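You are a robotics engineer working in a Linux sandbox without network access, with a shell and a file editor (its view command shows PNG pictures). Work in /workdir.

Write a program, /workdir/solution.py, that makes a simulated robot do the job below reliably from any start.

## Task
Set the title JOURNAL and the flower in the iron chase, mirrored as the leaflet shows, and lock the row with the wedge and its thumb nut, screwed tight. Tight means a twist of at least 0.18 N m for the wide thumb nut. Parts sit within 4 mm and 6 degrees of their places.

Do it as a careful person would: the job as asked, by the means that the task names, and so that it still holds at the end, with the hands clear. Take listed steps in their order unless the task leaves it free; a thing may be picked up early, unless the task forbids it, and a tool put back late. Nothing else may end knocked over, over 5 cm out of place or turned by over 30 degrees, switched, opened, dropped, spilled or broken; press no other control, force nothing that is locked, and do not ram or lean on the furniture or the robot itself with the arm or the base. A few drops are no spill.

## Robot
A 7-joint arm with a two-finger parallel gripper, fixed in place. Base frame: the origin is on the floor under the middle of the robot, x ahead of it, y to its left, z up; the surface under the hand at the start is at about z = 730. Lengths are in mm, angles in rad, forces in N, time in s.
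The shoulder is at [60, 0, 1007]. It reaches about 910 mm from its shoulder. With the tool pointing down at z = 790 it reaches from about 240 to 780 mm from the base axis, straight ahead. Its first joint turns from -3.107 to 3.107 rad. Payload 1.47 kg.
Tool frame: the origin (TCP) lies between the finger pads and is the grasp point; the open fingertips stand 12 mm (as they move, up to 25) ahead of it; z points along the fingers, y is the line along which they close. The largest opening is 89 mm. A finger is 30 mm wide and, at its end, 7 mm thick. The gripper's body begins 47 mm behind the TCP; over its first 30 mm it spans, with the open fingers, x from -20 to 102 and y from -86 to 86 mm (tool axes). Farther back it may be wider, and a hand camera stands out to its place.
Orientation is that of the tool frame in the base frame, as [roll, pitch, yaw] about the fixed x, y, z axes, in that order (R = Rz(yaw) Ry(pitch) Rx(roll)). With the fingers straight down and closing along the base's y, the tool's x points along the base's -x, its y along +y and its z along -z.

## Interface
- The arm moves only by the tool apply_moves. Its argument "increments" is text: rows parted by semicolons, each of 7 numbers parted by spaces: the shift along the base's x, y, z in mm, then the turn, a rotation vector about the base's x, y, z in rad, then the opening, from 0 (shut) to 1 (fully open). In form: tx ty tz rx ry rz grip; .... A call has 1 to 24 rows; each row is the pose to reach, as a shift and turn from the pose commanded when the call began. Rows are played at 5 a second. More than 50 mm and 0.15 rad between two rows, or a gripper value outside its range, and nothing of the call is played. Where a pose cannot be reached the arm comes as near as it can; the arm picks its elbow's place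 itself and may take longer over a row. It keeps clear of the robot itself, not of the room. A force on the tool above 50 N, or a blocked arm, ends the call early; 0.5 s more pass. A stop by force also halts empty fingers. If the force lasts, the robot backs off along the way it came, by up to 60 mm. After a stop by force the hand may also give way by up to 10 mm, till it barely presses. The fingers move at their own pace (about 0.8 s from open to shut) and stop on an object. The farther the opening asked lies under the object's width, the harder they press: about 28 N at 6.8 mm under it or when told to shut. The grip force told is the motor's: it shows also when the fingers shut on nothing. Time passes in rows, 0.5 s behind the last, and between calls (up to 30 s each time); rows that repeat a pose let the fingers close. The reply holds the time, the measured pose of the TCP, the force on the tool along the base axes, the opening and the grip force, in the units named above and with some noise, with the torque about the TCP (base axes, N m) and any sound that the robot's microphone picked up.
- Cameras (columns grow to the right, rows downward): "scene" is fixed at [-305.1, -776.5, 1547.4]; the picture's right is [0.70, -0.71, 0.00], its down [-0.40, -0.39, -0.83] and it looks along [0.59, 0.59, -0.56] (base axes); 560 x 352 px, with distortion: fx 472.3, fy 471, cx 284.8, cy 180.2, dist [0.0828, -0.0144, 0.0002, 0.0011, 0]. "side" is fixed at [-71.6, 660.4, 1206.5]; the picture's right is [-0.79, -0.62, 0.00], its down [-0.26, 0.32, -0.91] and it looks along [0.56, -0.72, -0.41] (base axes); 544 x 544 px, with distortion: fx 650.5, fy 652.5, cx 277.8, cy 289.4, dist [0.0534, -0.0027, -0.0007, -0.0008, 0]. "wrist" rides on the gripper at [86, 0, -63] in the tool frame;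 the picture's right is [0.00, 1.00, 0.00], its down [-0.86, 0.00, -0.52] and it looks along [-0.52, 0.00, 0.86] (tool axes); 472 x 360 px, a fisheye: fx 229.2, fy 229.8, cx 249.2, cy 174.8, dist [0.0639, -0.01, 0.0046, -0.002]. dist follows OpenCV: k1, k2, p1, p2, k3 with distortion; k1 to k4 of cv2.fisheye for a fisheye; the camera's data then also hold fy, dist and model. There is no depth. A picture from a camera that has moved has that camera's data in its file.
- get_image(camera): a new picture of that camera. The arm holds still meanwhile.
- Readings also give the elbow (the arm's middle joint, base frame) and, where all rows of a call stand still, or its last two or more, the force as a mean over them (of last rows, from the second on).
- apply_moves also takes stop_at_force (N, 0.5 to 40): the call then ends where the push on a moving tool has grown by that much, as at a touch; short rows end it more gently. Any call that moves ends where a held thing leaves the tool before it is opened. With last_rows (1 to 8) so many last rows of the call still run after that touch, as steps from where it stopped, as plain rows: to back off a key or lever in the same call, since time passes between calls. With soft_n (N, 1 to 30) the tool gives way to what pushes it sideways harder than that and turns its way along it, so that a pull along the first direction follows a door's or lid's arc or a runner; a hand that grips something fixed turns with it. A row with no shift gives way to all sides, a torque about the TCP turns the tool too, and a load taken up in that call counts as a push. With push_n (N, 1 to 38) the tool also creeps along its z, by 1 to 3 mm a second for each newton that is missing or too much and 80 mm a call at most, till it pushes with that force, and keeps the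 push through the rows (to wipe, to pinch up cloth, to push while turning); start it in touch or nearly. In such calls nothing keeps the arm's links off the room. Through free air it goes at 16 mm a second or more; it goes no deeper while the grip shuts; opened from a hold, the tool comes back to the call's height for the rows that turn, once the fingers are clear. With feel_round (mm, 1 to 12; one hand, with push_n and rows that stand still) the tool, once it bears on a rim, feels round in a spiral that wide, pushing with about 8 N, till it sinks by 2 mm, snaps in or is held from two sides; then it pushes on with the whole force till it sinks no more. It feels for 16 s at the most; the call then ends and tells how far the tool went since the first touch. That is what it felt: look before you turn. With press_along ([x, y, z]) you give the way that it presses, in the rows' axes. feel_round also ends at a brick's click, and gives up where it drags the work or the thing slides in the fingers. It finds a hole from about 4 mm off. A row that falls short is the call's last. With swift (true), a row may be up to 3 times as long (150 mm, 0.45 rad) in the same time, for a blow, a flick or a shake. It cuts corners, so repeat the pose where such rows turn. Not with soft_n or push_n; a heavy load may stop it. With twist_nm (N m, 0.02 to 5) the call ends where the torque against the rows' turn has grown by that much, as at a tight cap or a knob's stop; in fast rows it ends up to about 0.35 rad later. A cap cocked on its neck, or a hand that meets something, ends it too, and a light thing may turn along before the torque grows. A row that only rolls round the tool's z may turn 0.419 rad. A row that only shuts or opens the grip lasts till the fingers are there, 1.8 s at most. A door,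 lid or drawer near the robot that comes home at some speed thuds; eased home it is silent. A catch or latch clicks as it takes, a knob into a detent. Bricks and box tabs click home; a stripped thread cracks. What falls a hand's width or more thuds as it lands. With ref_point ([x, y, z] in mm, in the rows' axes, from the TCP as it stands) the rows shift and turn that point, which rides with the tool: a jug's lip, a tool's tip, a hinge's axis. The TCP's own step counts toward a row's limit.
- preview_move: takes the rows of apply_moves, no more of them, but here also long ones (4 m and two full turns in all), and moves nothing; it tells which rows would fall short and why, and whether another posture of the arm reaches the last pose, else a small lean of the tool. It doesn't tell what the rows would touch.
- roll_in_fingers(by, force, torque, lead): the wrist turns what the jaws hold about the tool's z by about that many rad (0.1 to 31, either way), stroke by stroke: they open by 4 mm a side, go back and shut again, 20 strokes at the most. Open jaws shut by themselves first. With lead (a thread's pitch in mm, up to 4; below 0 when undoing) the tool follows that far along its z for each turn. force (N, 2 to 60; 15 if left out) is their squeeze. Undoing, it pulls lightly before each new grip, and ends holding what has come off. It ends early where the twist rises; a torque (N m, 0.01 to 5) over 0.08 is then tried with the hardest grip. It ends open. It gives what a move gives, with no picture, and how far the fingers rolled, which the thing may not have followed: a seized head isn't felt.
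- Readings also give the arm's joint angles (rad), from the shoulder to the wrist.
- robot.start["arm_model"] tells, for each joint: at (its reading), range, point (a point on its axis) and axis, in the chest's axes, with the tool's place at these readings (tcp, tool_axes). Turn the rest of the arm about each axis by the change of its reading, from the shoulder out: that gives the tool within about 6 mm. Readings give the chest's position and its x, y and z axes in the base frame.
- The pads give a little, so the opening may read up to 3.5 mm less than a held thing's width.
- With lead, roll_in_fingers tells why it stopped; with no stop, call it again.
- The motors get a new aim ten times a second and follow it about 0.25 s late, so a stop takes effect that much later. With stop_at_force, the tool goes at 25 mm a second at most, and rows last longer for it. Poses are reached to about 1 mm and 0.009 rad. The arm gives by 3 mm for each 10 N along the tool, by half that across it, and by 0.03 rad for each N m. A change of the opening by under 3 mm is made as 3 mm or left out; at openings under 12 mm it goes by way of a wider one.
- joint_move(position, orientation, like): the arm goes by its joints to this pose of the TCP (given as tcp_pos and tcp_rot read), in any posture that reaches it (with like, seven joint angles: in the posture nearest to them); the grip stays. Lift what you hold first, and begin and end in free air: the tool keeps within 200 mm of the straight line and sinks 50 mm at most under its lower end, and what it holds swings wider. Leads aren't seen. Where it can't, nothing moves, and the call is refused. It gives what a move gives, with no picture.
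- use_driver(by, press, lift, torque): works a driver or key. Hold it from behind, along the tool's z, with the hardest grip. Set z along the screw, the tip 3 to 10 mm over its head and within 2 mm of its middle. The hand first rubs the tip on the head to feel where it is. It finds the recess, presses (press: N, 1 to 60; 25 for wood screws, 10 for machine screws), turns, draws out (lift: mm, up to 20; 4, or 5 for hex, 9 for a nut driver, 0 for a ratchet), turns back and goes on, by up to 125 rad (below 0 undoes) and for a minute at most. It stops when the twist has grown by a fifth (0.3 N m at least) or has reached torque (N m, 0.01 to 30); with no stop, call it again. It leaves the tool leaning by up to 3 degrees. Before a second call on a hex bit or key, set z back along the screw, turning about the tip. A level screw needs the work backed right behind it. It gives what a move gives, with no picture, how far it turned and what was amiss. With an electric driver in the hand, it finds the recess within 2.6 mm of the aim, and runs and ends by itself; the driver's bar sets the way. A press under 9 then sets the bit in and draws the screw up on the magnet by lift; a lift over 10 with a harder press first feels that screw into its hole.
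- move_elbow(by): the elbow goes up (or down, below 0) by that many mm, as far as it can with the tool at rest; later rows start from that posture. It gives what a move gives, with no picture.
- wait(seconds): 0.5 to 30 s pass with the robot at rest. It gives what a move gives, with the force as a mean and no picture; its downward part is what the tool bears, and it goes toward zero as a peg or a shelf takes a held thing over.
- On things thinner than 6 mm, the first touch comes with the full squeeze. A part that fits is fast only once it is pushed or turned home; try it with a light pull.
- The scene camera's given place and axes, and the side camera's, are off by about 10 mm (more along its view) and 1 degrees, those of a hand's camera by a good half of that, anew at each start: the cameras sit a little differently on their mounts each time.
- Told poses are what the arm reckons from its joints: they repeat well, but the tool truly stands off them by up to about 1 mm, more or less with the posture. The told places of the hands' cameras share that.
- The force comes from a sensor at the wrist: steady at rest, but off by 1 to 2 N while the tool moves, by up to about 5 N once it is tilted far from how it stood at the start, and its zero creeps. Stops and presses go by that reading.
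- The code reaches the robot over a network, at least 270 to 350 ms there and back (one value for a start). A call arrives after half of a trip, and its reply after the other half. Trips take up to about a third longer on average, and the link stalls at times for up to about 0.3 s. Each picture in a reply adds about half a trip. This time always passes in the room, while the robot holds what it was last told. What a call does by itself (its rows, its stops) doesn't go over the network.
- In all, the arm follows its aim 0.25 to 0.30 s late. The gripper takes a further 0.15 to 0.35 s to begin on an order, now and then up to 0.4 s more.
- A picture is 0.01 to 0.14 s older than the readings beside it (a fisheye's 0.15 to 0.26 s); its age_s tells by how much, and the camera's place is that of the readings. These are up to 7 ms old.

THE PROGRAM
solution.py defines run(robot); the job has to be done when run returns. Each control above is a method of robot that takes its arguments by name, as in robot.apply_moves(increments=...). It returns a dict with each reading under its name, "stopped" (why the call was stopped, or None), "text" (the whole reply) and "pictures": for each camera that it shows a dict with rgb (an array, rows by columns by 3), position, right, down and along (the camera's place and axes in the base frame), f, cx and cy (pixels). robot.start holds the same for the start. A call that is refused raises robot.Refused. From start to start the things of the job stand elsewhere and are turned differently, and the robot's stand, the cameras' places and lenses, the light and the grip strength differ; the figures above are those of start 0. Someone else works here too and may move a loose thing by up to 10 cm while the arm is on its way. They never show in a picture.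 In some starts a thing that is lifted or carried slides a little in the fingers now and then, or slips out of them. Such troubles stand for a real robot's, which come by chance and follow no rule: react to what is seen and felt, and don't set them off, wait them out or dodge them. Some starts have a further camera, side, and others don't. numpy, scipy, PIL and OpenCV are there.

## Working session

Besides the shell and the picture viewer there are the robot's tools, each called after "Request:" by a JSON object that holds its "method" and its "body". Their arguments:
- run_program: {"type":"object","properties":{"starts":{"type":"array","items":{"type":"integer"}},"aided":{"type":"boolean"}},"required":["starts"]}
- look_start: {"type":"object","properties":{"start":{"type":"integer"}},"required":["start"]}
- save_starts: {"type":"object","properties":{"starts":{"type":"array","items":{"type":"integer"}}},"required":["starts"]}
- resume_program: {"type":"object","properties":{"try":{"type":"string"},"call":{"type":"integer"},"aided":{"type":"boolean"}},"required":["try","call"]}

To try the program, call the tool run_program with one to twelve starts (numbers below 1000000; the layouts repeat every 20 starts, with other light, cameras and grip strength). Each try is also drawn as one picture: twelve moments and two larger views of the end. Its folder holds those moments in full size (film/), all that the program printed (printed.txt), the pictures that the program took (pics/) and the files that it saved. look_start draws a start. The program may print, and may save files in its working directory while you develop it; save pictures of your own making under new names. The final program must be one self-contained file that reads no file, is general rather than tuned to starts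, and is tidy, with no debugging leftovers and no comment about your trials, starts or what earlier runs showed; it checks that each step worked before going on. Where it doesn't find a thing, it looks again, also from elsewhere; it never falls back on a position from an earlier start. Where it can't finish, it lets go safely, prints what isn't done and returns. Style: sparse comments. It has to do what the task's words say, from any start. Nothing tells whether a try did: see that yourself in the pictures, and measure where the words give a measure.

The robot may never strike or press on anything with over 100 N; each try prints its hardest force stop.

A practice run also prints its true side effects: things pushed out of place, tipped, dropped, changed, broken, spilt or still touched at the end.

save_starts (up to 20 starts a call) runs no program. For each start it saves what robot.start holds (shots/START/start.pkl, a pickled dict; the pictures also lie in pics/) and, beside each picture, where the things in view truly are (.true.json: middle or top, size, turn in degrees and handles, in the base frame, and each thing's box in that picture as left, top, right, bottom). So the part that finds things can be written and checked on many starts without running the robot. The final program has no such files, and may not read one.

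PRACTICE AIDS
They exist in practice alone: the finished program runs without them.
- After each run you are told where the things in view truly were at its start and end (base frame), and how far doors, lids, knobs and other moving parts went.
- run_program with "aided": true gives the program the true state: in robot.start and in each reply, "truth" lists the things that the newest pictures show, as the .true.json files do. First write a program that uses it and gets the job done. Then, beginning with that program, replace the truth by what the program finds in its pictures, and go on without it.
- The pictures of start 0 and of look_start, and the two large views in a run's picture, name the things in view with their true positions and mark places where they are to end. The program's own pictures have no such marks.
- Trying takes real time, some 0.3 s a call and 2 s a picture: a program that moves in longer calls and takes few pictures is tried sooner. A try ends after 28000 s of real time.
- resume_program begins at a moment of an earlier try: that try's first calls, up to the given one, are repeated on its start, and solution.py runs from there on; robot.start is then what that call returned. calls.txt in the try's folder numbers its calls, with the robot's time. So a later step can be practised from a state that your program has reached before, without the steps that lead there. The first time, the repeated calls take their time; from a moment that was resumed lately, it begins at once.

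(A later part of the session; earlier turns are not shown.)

View /workdir/v/a.png

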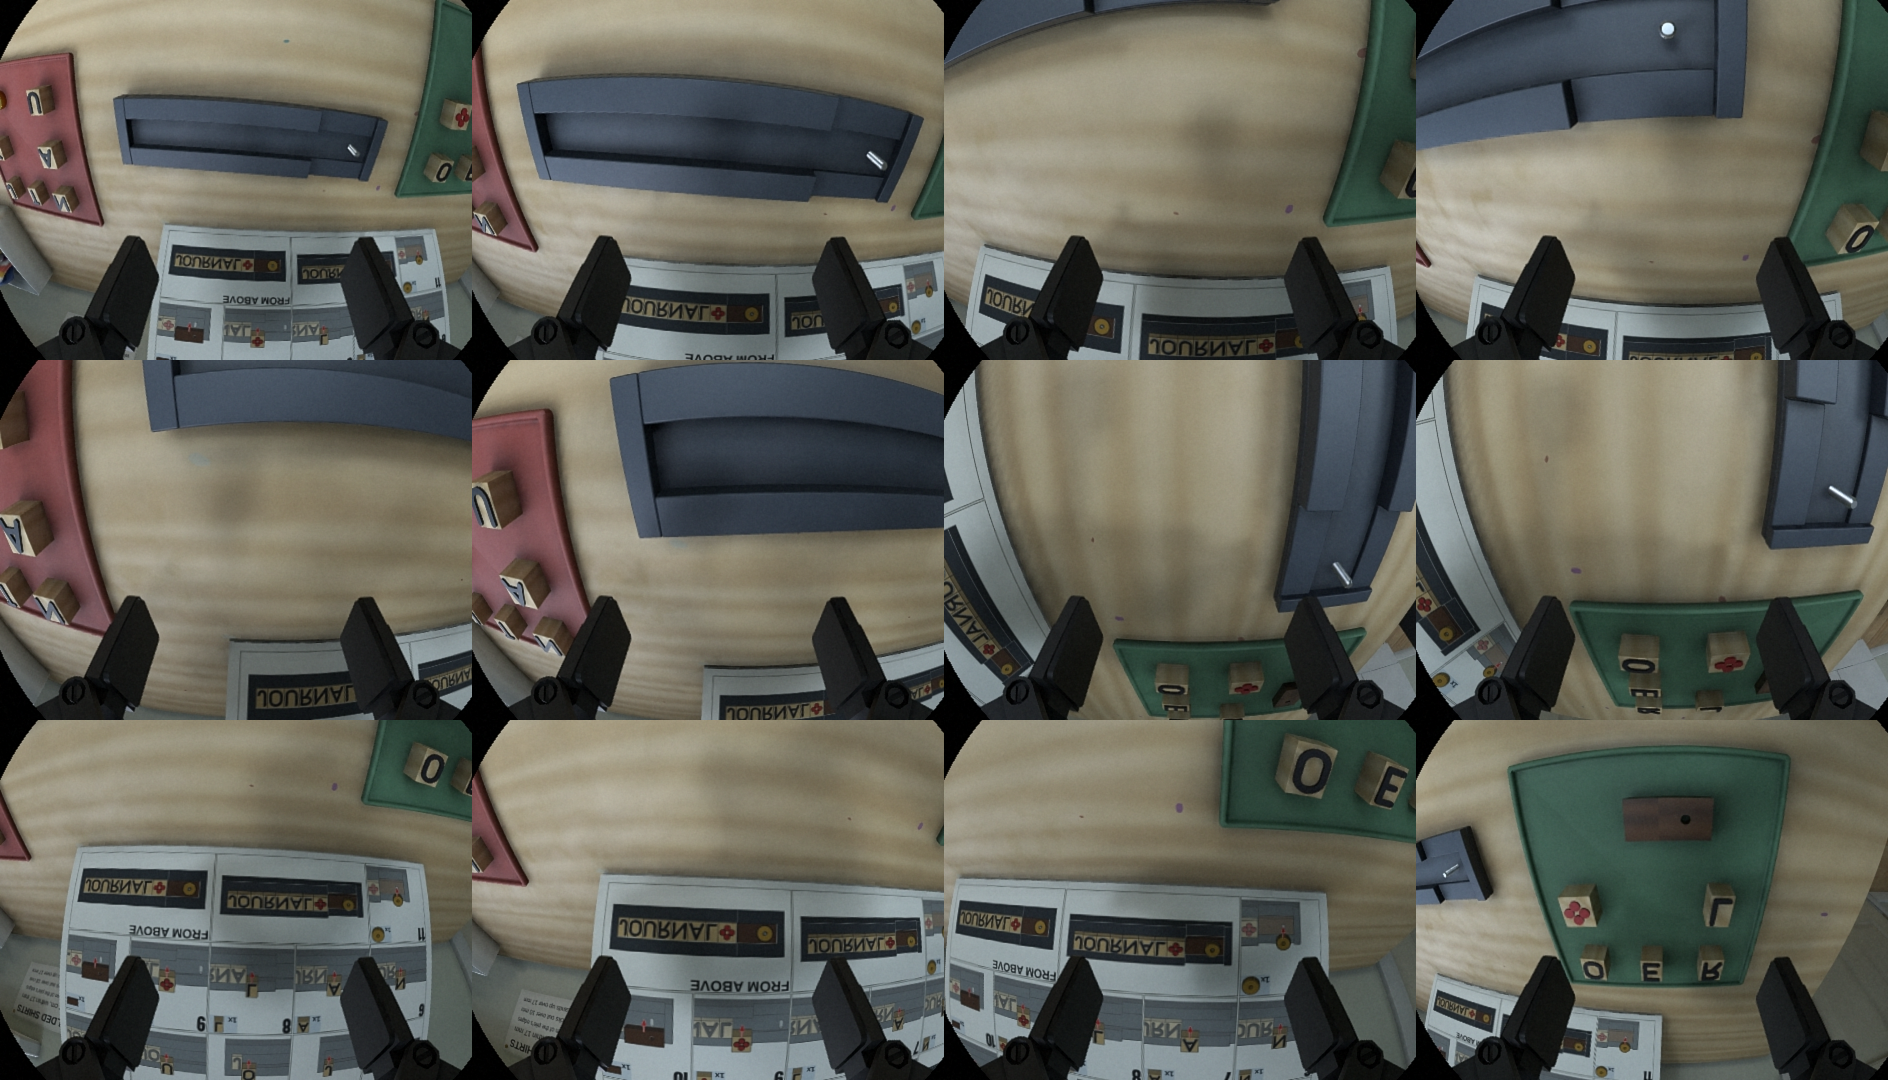

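View /workdir/v/b.png

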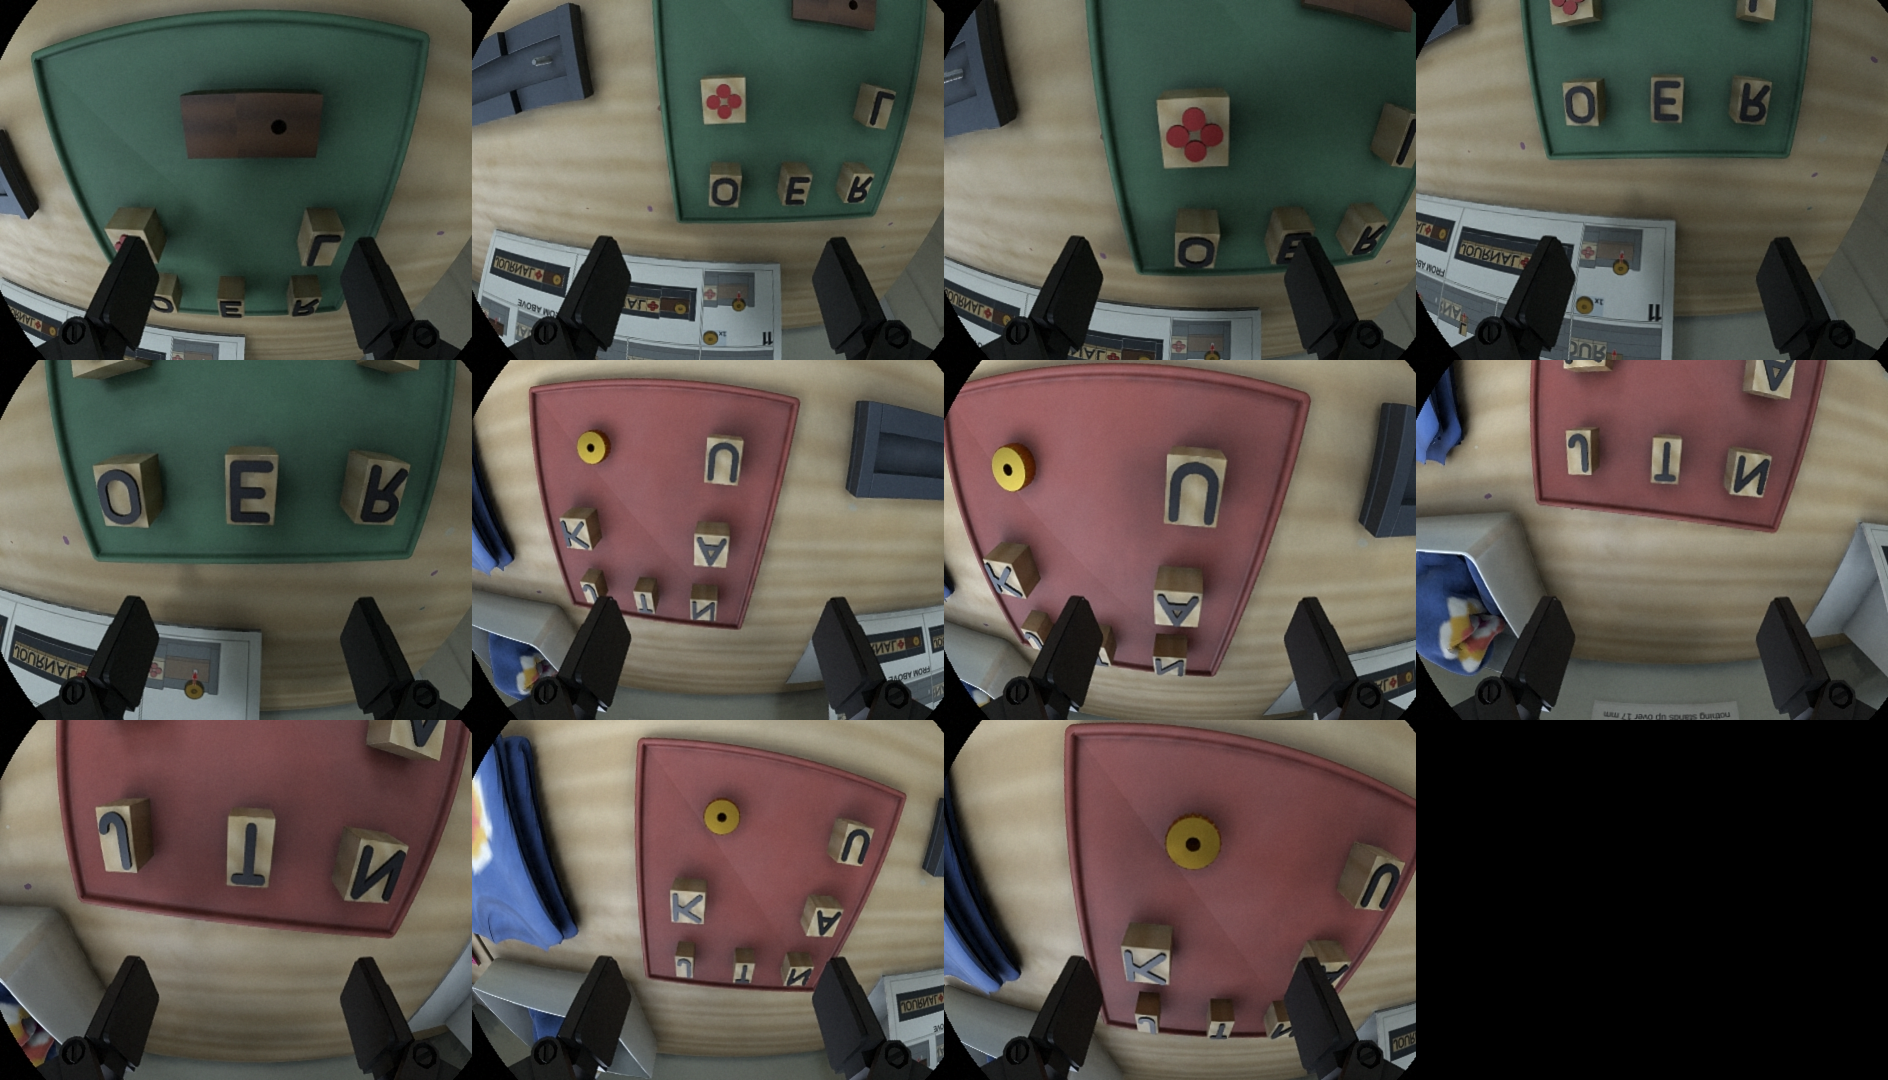

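View /workdir/runs/003_start5/film.png

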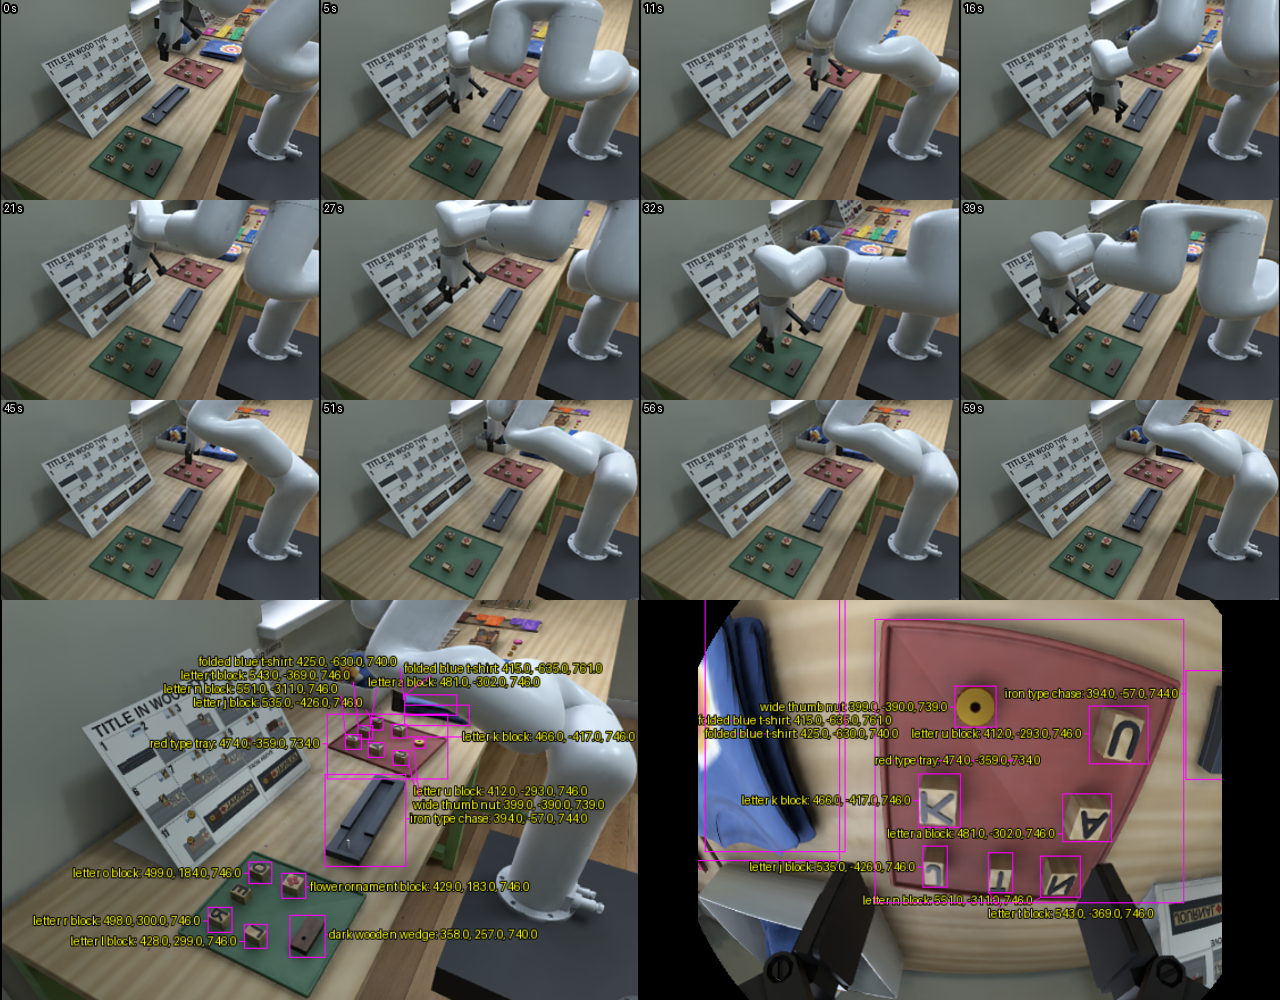

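```bash
cd /workdir; cat > devlib.py <<'EOF'
import numpy as np, pickle
from scipy.spatial.transform import Rotation as Rot
def tool(h, tilt=0.0):
    c, s = np.cos(h), np.sin(h)
    return np.array([[c, s, 0], [s, -c, 0], [0, 0, -1.]]) @ Rot.from_euler('y', tilt).as_matrix()
class Dev:
    def __init__(s, robot):
        s.r = robot; s.log = []; s.g = 1.0; s.th = {}; s.take(robot.start)
        if s.o['gripper_width'] < 85: s.g = s.o['gripper_width'] / 89
    def take(s, o):
        for t in o.get('truth') or []: s.th[t['name'].replace('letter ', '').replace(' block', '').split()[-1]] = t
        if 'tcp_pos' not in o: return o
        s.o = o; s.p = np.array(o['tcp_pos']); s.R = Rot.from_euler('xyz', o['tcp_rot']).as_matrix(); s.q = np.array(o['joint angles'])
        h = np.arctan2(s.R[1, 0], s.R[0, 0]); guess = np.arctan2(s.p[1], s.p[0]) - s.q[6]
        s.h = h + 2 * np.pi * np.round((guess - h) / 2 / np.pi)
        s.tilt = np.arcsin(np.clip(s.R[2, 0], -1, 1))
        return o
    def say(s, tag=''):
        o = s.o
        print(tag, 't', o['clock'], 'p', o['tcp_pos'], 'h %.3f' % s.h, 'F', o['wrist_force'], 'T', o['wrist_torque'], 'w', o['gripper_width'], o['gripper_force'], 'q', np.round(s.q, 2), o['stopped'] or '', [l for l in o['text'].split('\n') if not l.startswith(('clock', 'tcp', 'wrist', 'gripper', 'joint', 'elbow', 'chest'))] or '')
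    def move(s, p, h=None, tilt=0., g=None, step=40., hold=0, **kw):
        p = np.array(p, float); h = s.h if h is None else h
        if g is not None: s.g = g
        for _ in range(20):
            d = p - s.p
            n = int(max(1, np.ceil(np.linalg.norm(d) / step), np.ceil((abs(h - s.h) + abs(tilt - s.tilt)) / .13)))
            m = min(n, 24 - hold); rows = []
            for k in list(range(1, m + 1)) + [m] * hold:
                f = k / n
                w = Rot.from_matrix(tool(s.h + (h - s.h) * f, s.tilt + (tilt - s.tilt) * f) @ s.R.T).as_rotvec()
                rows.append('%.2f %.2f %.2f %.4f %.4f %.4f %.3f' % (*(d * f), *w, s.g))
            s.take(s.r.apply_moves(increments=';'.join(rows), **kw))
            if m == n or s.o['stopped']: break
        return s.o
    def grip(s, g):
        s.g = g
        return s.take(s.r.apply_moves(increments=';'.join(['0 0 0 0 0 0 %.3f' % g] * 3)))
    def shot(s, tag):
        o = s.r.get_image(camera='wrist'); s.take(o)
        s.log.append(dict(tag=tag, pic=o['pictures']['wrist'], truth=dict(s.th), o={k: v for k, v in s.o.items() if k not in ('pictures', 'truth')}))
        return s.log[-1]
    def save(s): pickle.dump(s.log, open('log.pkl', 'wb'))
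    def home(s, p, h):
        az = np.arctan2(p[1], p[0])
        s.take(s.r.joint_move(position=list(map(float, p)), orientation=list(Rot.from_matrix(tool(h)).as_euler('xyz')), like=[az, 0, 0, 1.9, 0, 1.2, az - h]))
    def over(s, c, h, z, back=50, tilt=0.):
        return s.move([c[0] - back * np.cos(h), c[1] - back * np.sin(h), z], h, tilt, hold=1)
EOF
cat > solution.py <<'EOF'
import sys; sys.path.insert(0, '/workdir')
from devlib import *
def run(robot):
    d = Dev(robot)
    d.home([420, 200, 950], 1.57); d.say('home')
    c = d.th['tray']['centre'] if d.th['tray']['centre'][1] > 0 else [424, 278]
    c = [440, 278]
    for h, z, b, t in [(3.1, 850, 0, 0), (1.57, 850, 0, 0), (0, 850, 0, 0), (-1.57, 850, 0, 0), (-1.57, 800, 0, 0), (0, 800, 0, 0), (1.57, 800, 0, 0), (3.1, 800, 0, 0), (1.57, 850, -40, .4), (1.57, 850, 60, -.3)]:
        d.over(c, h, z, b, t); d.say('cal'); d.shot('cal')
    d.over(c, 1.57, 850)
    for n in ['o', 'e', 'r', 'l', 'ornament', 'wedge']:
        for h in (1.57,):
            d.over(d.th[n]['centre'], h, 790, 70); d.shot(n)
            d.over(d.th[n]['centre'], h, 790, 20); d.shot(n)
    d.over(c, 1.57, 850)
    d.over([440, -60], 1.57, 880); d.shot('chase'); d.say()
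    d.over([440, -300], 1.57, 850); d.shot('red'); d.say()
    for n in ['u', 'a', 'n', 't', 'j', 'k', 'nut']:
        for h in (1.57,):
            d.over(d.th[n]['centre'], h, 790, 70); d.shot(n)
            d.over(d.th[n]['centre'], h, 790, 20); d.shot(n)
    d.over([440, -60], 1.57, 880); d.shot('chase'); d.say()
    ch = d.th['chase']; a = np.radians(ch['yaw']); u = np.array([np.cos(a), np.sin(a), 0]); cc = np.array(ch['centre'])
    for h in (a + 1.57, a, a - 1.57):
        for sx, b in ((-105, 60), (-105, 0), (-60, 30), (0, 30), (105, 60), (105, 0)):
            if h == a and sx > 0 and b == 0: continue
            d.over(cc + sx * u, h, 795, b); d.shot('chase')
        d.over(cc, h, 850, 20); d.shot('chase'); d.say()
    d.move([440, 90, 800], 1.57); d.say('free')
    for i in range(4):
        d.move([440, 90, 790], 1.57); d.say('corr')
    for dx in (.3, .6, .9, .6, .3, 0):
        d.move([440 + dx, 90, 790], 1.57); d.say('dx %.1f' % dx)
    for w in (89, 50, 40, 30, 26, 14, 0):
        d.move([440, 90, 765], 1.57); d.grip(w / 89); d.shot('grip')
        d.move([440, 90, 735], 1.57, step=0.7, stop_at_force=3); d.say('touch %d' % w)
        d.take(robot.wait(seconds=0.5)); d.say('   ')
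    d.move([440, 90, 800], 1.57)
    d.save()
EOF
```

```text
(no output)
```

Request:
{"method": "run_program", "body": {"starts": [0], "aided": true}}

```text
start 0: the program ran to its end; ended at 245 s after 170 calls; force stops 0; side effects: none; picture: runs/004_start0/film.png
truly, at the start (base frame, mm): iron type chase middle [438.0, -97.0, 744.0], turned -19.0 degrees; letter j block middle [466.0, -383.0, 746.0], turned -91.0 degrees; letter o block middle [499.0, 226.0, 746.0], turned -89.0 degrees; letter u block middle [335.0, -258.0, 746.0], turned -92.0 degrees; letter r block middle [489.0, 342.0, 746.0], turned -87.0 degrees; letter n block middle [474.0, -267.0, 746.0], turned -90.0 degrees; letter a block middle [405.0, -262.0, 746.0], turned -91.0 degrees; letter l block middle [419.0, 336.0, 746.0], turned -89.0 degrees; flower ornament block middle [429.0, 220.0, 746.0], turned -83.0 degrees; dark wooden wedge middle [353.0, 289.0, 740.0], turned -85.0 degrees; wide thumb nut middle [328.0, -356.0, 739.0], turned -94.0 degrees; green type tray middle [424.0, 278.0, 734.0], turned -85.0 degrees; letter e block middle [494.0, 284.0, 746.0], turned -87.0 degrees
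truly, at the end (base frame, mm): iron type chase middle [404.0, -7.0, 744.0], turned -15.0 degrees; letter j block middle [466.0, -383.0, 746.0], turned -91.0 degrees; letter o block middle [499.0, 226.0, 746.0], turned -89.0 degrees; letter u block middle [335.0, -258.0, 746.0], turned -92.0 degrees; letter r block middle [489.0, 342.0, 746.0], turned -87.0 degrees; letter n block middle [474.0, -267.0, 746.0], turned -90.0 degrees; letter a block middle [405.0, -262.0, 746.0], turned -91.0 degrees; letter l block middle [419.0, 336.0, 746.0], turned -89.0 degrees; flower ornament block middle [429.0, 220.0, 746.0], turned -83.0 degrees; dark wooden wedge middle [353.0, 289.0, 740.0], turned -85.0 degrees; wide thumb nut middle [328.0, -356.0, 739.0], turned -94.0 degrees; green type tray middle [424.0, 278.0, 734.0], turned -85.0 degrees; letter e block middle [494.0, 284.0, 746.0], turned -87.0 degrees; typesetting leaflet middle [712.0, -32.0, 863.0], turned -88.0 degrees; red type tray middle [401.0, -320.0, 734.0], turned -94.0 degrees; letter t block middle [470.0, -325.0, 746.0], turned -90.0 degrees
30 t 215.5 p [440.5, 90.0, 755.3] h 1.573 F [0.2, -0.2, 1.0] T [0.09, -0.01, -0.01] w 30.1 0.5 q [-0.14  0.21  0.35  2.53 -0.18  0.43 -1.21] stopped in row 18: the force on the tool changed by as much as was asked; the commanded pose now lies on the row's line, as far along as the tool got ["stopped in row 18: the force on the tool changed by as much as was asked; the commanded pose now lies on the row's line, as far along as the tool got"]
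    t 216.8 p [440.5, 89.9, 755.3] h 1.573 F [0.1, -0.4, 0.9] T [0.08, -0.01, -0.01] w 30.1 0.3 q [-0.14  0.21  0.35  2.53 -0.18  0.43 -1.21]  ['mean force: [0.12, -0.36, 0.89]']
touch 26 t 224.1 p [439.8, 89.3, 755.3] h 1.572 F [0.0, -0.2, 0.5] T [0.05, -0.01, 0.0] w 25.9 0.0 q [-0.15  0.2   0.35  2.54 -0.17  0.42 -1.22] stopped in row 17: the force on the tool changed by as much as was asked; the commanded pose now lies on the row's line, as far along as the tool got ["stopped in row 17: the force on the tool changed by as much as was asked; the commanded pose now lies on the row's line, as far along as the tool got"]
    t 225.4 p [439.8, 89.2, 755.3] h 1.572 F [0.1, -0.2, 0.6] T [0.04, 0.01, 0.0] w 25.9 0.0 q [-0.15  0.2   0.35  2.54 -0.17  0.42 -1.22]  ['mean force: [0.1, -0.24, 0.44]']
touch 14 t 233.4 p [440.0, 90.3, 755.4] h 1.564 F [0.1, -0.3, 0.4] T [0.04, 0.01, 0.0] w 14.1 0.0 q [-0.14  0.2   0.35  2.54 -0.17  0.42 -1.21] stopped in row 17: the force on the tool changed by as much as was asked; the commanded pose now lies on the row's line, as far along as the tool got ["stopped in row 17: the force on the tool changed by as much as was asked; the commanded pose now lies on the row's line, as far along as the tool got"]
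    t 234.8 p [440.0, 90.3, 755.4] h 1.564 F [0.1, -0.6, 0.3] T [0.08, 0.0, -0.01] w 14.1 0.2 q [-0.14  0.2   0.35  2.54 -0.17  0.42 -1.21]  ['mean force: [0.18, -0.51, 0.27]']
touch 0 t 242.6 p [440.1, 90.4, 754.4] h 1.574 F [0.0, -0.4, 0.4] T [0.07, -0.01, 0.0] w 0.0 23.0 q [-0.14  0.2   0.35  2.54 -0.19  0.41 -1.2 ] stopped in row 17: the force on the tool changed by as much as was asked; the commanded pose now lies on the row's line, as far along as the tool got ["stopped in row 17: the force on the tool changed by as much as was asked; the commanded pose now lies on the row's line, as far along as the tool got"]
    t 243.9 p [440.0, 90.4, 754.4] h 1.574 F [-0.1, -0.5, 0.5] T [0.09, -0.02, 0.0] w 0.0 22.5 q [-0.14  0.2   0.35  2.54 -0.19  0.41 -1.2 ]  ['mean force: [-0.09, -0.46, 0.37]']
```

```bash
cd /workdir/runs/004_start0; cut -c1-170 printed.txt; python3 -c "
import pickle,cv2,numpy as np
log=pickle.load(open('log.pkl','rb'))
for i,l in enumerate(log): print(i,l['tag'],l['truth']['chase']['centre'],end='; ')
ims=[l['pic']['rgb'][...,::-1] for l in log]
sel=[0,1,2,3,4,8,9,11,  41,42,43,44,47,48,49,50]
cv2.imwrite('/workdir/v/a.png',np.vstack([np.hstack([ims[i] for i in sel[r*4:r*4+4]]) for r in range(4)]))
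"
```

```text
home t 2.3 p [420.5, 199.9, 950.1] h 1.564 F [-0.3, 0.0, 0.2] T [0.0, -0.04, 0.0] w 88.8 0.1 q [ 0.61 -0.17 -0.1   2.28 -0.02  1.04 -1.04]  
cal t 5.8 p [439.2, 278.4, 849.9] h 3.107 F [-0.2, 0.0, 0.3] T [0.01, -0.03, 0.0] w 88.8 0.0 q [ 0.66  0.16 -0.02  2.21  0.    0.77 -2.48]  
cal t 9.9 p [440.5, 277.4, 850.2] h 1.567 F [0.0, 0.0, 0.1] T [0.01, 0.0, 0.0] w 88.8 0.0 q [ 0.75  0.17 -0.12  2.2   0.02  0.78 -0.95]  
cal t 14.2 p [439.5, 278.9, 849.7] h 0.002 F [-0.1, 0.0, 0.1] T [0.01, -0.01, 0.0] w 88.8 0.1 q [ 0.85  0.17 -0.22  2.2   0.06  0.77  0.59]  
cal t 18.4 p [440.9, 277.2, 849.8] h -1.567 F [-0.1, 0.0, 0.3] T [0.01, -0.02, 0.0] w 88.8 0.0 q [ 1.02  0.18 -0.4   2.2   0.1   0.78  2.13]  
cal t 20.4 p [439.4, 277.9, 800.4] h -1.576 F [0.0, 0.2, 0.3] T [-0.03, 0.0, 0.01] w 88.8 0.1 q [ 1.    0.28 -0.37  2.24  0.17  0.65  2.09]  
cal t 24.7 p [440.3, 278.1, 800.5] h 0.005 F [-0.1, 0.0, 0.3] T [0.0, -0.01, 0.01] w 88.8 0.0 q [ 0.75  0.27 -0.12  2.24  0.04  0.64  0.6 ]  
cal t 28.9 p [440.0, 277.8, 799.6] h 1.569 F [-0.1, 0.0, 0.1] T [0.0, -0.01, 0.0] w 88.8 0.1 q [ 0.56  0.27  0.07  2.23 -0.04  0.64 -0.9 ]  
cal t 33.1 p [439.7, 278.6, 799.7] h 3.100 F [-0.3, 0.2, 0.1] T [-0.03, -0.04, 0.0] w 88.8 0.1 q [ 0.32  0.28  0.32  2.23 -0.15  0.65 -2.36]  
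cal t 37.7 p [439.9, 316.9, 849.9] h 1.565 F [0.0, 0.1, 0.3] T [-0.04, 0.01, -0.01] w 88.8 0.0 q [ 0.29  0.15  0.33  2.31  0.57  0.53 -1.43]  
cal t 40.6 p [440.0, 218.7, 850.1] h 1.574 F [-0.3, 0.3, 0.2] T [-0.02, -0.05, 0.03] w 88.8 0.1 q [ 0.46  0.19  0.18  2.15 -0.32  1.01 -0.73]  
 t 72.5 p [439.8, -110.0, 880.4] h 1.569 F [-0.2, 0.0, 0.0] T [0.01, -0.02, 0.0] w 88.8 0.1 q [-0.   -0.13 -0.27  2.44 -0.05  0.82 -1.81]  
 t 75.4 p [439.5, -350.1, 849.5] h 1.569 F [0.0, 0.1, 0.2] T [-0.01, 0.01, 0.01] w 88.8 0.1 q [-0.27  0.34 -0.51  2.01  0.22  0.84 -2.47]  
 t 108.6 p [440.1, -109.5, 880.0] h 1.569 F [-0.2, -0.2, 0.1] T [0.05, -0.04, 0.0] w 88.8 0.1 q [-0.03 -0.12 -0.25  2.44 -0.04  0.82 -1.82]  
 t 123.8 p [431.1, -116.5, 850.0] h 1.236 F [0.1, -0.1, 0.0] T [0.02, 0.0, -0.01] w 88.8 0.1 q [-0.01 -0.09 -0.29  2.51 -0.03  0.71 -1.52]  
 t 138.2 p [418.4, -89.5, 850.1] h -0.332 F [0.1, -0.5, 0.1] T [0.09, 0.01, -0.01] w 88.8 0.0 q [-0.23 -0.14 -0.01  2.57 -0.    0.72  0.09]  
 t 155.5 p [444.4, -77.5, 849.7] h -1.901 F [0.0, -0.3, 0.2] T [0.05, 0.0, 0.0] w 88.8 0.1 q [-0.38 -0.07  0.18  2.49  0.01  0.72  1.69]  
free t 163.2 p [439.5, 90.0, 799.3] h 1.567 F [0.0, -0.1, 0.4] T [0.02, 0.0, 0.0] w 88.8 0.0 q [-0.08  0.06  0.31  2.54 -0.03  0.55 -1.31]  
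corr t 164.3 p [440.4, 89.3, 790.5] h 1.567 F [0.2, -0.3, 0.3] T [0.06, 0.03, 0.0] w 88.8 0.0 q [-0.08  0.08  0.3   2.54 -0.05  0.52 -1.3 ]  
corr t 165.4 p [439.8, 90.2, 789.6] h 1.578 F [0.1, -0.3, 0.3] T [0.05, 0.02, -0.01] w 88.8 0.1 q [-0.08  0.09  0.3   2.53 -0.06  0.53 -1.3 ]  
corr t 166.5 p [439.9, 89.9, 791.1] h 1.567 F [0.0, -0.3, 0.1] T [0.05, 0.0, 0.0] w 88.8 0.1 q [-0.08  0.08  0.31  2.54 -0.05  0.52 -1.3 ]  
corr t 167.7 p [440.0, 90.1, 789.0] h 1.567 F [-0.2, -0.3, 0.1] T [0.05, -0.03, 0.0] w 88.8 0.1 q [-0.08  0.09  0.3   2.54 -0.05  0.52 -1.3 ]  
dx 0.3 t 168.9 p [440.5, 90.1, 790.3] h 1.576 F [0.2, -0.4, 0.4] T [0.06, 0.01, 0.0] w 88.8 0.1 q [-0.08  0.09  0.3   2.52 -0.04  0.54 -1.31]  
dx 0.6 t 170.0 p [440.5, 90.3, 790.6] h 1.569 F [-0.1, -0.2, 0.3] T [0.03, -0.02, -0.01] w 88.8 0.0 q [-0.08  0.08  0.3   2.54 -0.05  0.52 -1.3 ]  
dx 0.9 t 171.1 p [441.2, 89.4, 789.4] h 1.567 F [-0.1, -0.3, 0.5] T [0.05, -0.02, 0.0] w 88.8 0.1 q [-0.08  0.09  0.3   2.53 -0.05  0.52 -1.3 ]  
dx 0.6 t 172.2 p [440.8, 90.4, 789.3] h 1.567 F [0.0, -0.3, 0.4] T [0.05, -0.01, -0.01] w 88.8 0.1 q [-0.08  0.09  0.3   2.53 -0.06  0.53 -1.29]  
dx 0.3 t 173.3 p [439.9, 89.5, 790.5] h 1.576 F [0.0, -0.5, 0.1] T [0.08, 0.0, -0.01] w 88.8 0.2 q [-0.08  0.08  0.3   2.54 -0.05  0.52 -1.31]  
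dx 0.0 t 174.4 p [440.8, 90.3, 790.4] h 1.567 F [0.0, -0.4, 0.1] T [0.07, 0.0, 0.0] w 88.8 0.1 q [-0.08  0.09  0.3   2.53 -0.06  0.53 -1.29]  
touch 89 t 186.4 p [439.8, 89.9, 742.4] h 1.573 F [-0.4, -0.3, 0.7] T [0.04, -0.05, -0.01] w 88.8 0.0 q [-0.13  0.25  0.33  2.54 -0.21  0.38 -1.19] stopped in row 12: the
    t 187.8 p [439.9, 89.9, 742.4] h 1.573 F [-0.4, -0.3, 0.7] T [0.04, -0.05, -0.02] w 88.8 0.1 q [-0.13  0.25  0.33  2.54 -0.21  0.38 -1.19]  ['mean force: [-0.33, -0.3
touch 50 t 196.7 p [440.2, 89.7, 753.0] h 1.573 F [0.2, -0.4, 0.6] T [0.07, 0.03, -0.01] w 49.9 0.1 q [-0.14  0.21  0.35  2.54 -0.18  0.41 -1.21] stopped in row 21: the f
    t 198.1 p [440.2, 89.7, 753.0] h 1.573 F [-0.1, -0.5, 0.7] T [0.07, 0.0, -0.01] w 49.9 0.0 q [-0.14  0.21  0.35  2.54 -0.18  0.41 -1.21]  ['mean force: [0.07, -0.46, 
touch 40 t 206.3 p [440.3, 90.1, 754.2] h 1.564 F [-0.2, -0.3, 0.8] T [0.04, -0.01, -0.02] w 40.0 0.0 q [-0.14  0.21  0.35  2.54 -0.17  0.42 -1.21] stopped in row 19: the
    t 207.6 p [440.4, 90.1, 754.2] h 1.564 F [0.0, -0.4, 0.7] T [0.05, 0.02, -0.02] w 40.0 0.1 q [-0.14  0.21  0.35  2.54 -0.17  0.42 -1.21]  ['mean force: [-0.03, -0.39,
touch 30 t 215.5 p [440.5, 90.0, 755.3] h 1.573 F [0.2, -0.2, 1.0] T [0.09, -0.01, -0.01] w 30.1 0.5 q [-0.14  0.21  0.35  2.53 -0.18  0.43 -1.21] stopped in row 18: the 
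    t 216.8 p [440.5, 89.9, 755.3] h 1.573 F [0.1, -0.4, 0.9] T [0.08, -0.01, -0.01] w 30.1 0.3 q [-0.14  0.21  0.35  2.53 -0.18  0.43 -1.21]  ['mean force: [0.12, -0.36,
touch 26 t 224.1 p [439.8, 89.3, 755.3] h 1.572 F [0.0, -0.2, 0.5] T [0.05, -0.01, 0.0] w 25.9 0.0 q [-0.15  0.2   0.35  2.54 -0.17  0.42 -1.22] stopped in row 17: the fo
    t 225.4 p [439.8, 89.2, 755.3] h 1.572 F [0.1, -0.2, 0.6] T [0.04, 0.01, 0.0] w 25.9 0.0 q [-0.15  0.2   0.35  2.54 -0.17  0.42 -1.22]  ['mean force: [0.1, -0.24, 0.4
touch 14 t 233.4 p [440.0, 90.3, 755.4] h 1.564 F [0.1, -0.3, 0.4] T [0.04, 0.01, 0.0] w 14.1 0.0 q [-0.14  0.2   0.35  2.54 -0.17  0.42 -1.21] stopped in row 17: the for
    t 234.8 p [440.0, 90.3, 755.4] h 1.564 F [0.1, -0.6, 0.3] T [0.08, 0.0, -0.01] w 14.1 0.2 q [-0.14  0.2   0.35  2.54 -0.17  0.42 -1.21]  ['mean force: [0.18, -0.51, 0
touch 0 t 242.6 p [440.1, 90.4, 754.4] h 1.574 F [0.0, -0.4, 0.4] T [0.07, -0.01, 0.0] w 0.0 23.0 q [-0.14  0.2   0.35  2.54 -0.19  0.41 -1.2 ] stopped in row 17: the for
    t 243.9 p [440.0, 90.4, 754.4] h 1.574 F [-0.1, -0.5, 0.5] T [0.09, -0.02, 0.0] w 0.0 22.5 q [-0.14  0.2   0.35  2.54 -0.19  0.41 -1.2 ]  ['mean force: [-0.09, -0.46,
0 cal [438.0, -97.0, 744.0]; 1 cal [438.0, -97.0, 744.0]; 2 cal [438.0, -97.0, 744.0]; 3 cal [438.0, -97.0, 744.0]; 4 cal [438.0, -97.0, 744.0]; 5 cal [438.0, -97.0, 744.0]; 6 cal [438.0, -97.0, 744.0]; 7 cal [438.0, -97.0, 744.0]; 8 cal [438.0, -97.0, 744.0]; 9 cal [438.0, -97.0, 744.0]; 10 o [438.0, -97.0, 744.0]; 11 o [438.0, -97.0, 744.0]; 12 e [438.0, -97.0, 744.0]; 13 e [438.0, -97.0, 744.0]; 14 r [438.0, -97.0, 744.0]; 15 r [438.0, -97.0, 744.0]; 16 l [438.0, -97.0, 744.0]; 17 l [438.0, -97.0, 744.0]; 18 ornament [438.0, -97.0, 744.0]; 19 ornament [438.0, -97.0, 744.0]; 20 wedge [438.0, -97.0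, 744.0]; 21 wedge [438.0, -97.0, 744.0]; 22 chase [438.0, -97.0, 744.0]; 23 red [438.0, -97.0, 744.0]; 24 u [438.0, -97.0, 744.0]; 25 u [438.0, -97.0, 744.0]; 26 a [438.0, -97.0, 744.0]; 27 a [438.0, -97.0, 744.0]; 28 n [438.0, -97.0, 744.0]; 29 n [438.0, -97.0, 744.0]; 30 t [438.0, -97.0, 744.0]; 31 t [438.0, -97.0, 744.0]; 32 j [438.0, -97.0, 744.0]; 33 j [438.0, -97.0, 744.0]; 34 k [438.0, -97.0, 744.0]; 35 k [438.0, -97.0, 744.0]; 36 nut [438.0, -97.0, 744.0]; 37 nut [438.0, -97.0, 744.0]; 38 chase [438.0, -97.0, 744.0]; 39 chase [404.0, -7.0, 744.0]; 40 chase [404.0, -7.0, 744.0]; 41 chase [404.0, -7.0, 744.0]; 42 chase [404.0, -7.0, 744.0]; 43 chase [404.0, -7.0, 744.0]; 44 chase [404.0, -7.0, 744.0]; 45 chase [404.0, -7.0, 744.0]; 46 chase [404.0, -7.0, 744.0]; 47 chase [404.0, -7.0, 744.0]; 48 chase [404.0, -7.0, 744.0]; 49 chase [404.0, -7.0, 744.0]; 50 chase [404.0, -7.0, 744.0]; 51 chase [404.0, -7.0, 744.0]; 52 chase [404.0, -7.0, 744.0]; 53 chase [404.0, -7.0, 744.0]; 54 chase [404.0, -7.0, 744.0]; 55 chase [404.0, -7.0, 744.0]; 56 chase [404.0, -7.0, 744.0]; 57 chase [404.0, -7.0, 744.0]; 58 chase [404.0, -7.0, 744.0]; 59 grip [404.0, -7.0, 744.0]; 60 grip [404.0, -7.0, 744.0]; 61 grip [404.0, -7.0, 744.0]; 62 grip [404.0, -7.0, 744.0]; 63 grip [404.0, -7.0, 744.0]; 64 grip [404.0, -7.0, 744.0]; 65 grip [404.0, -7.0, 744.0]; 
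```

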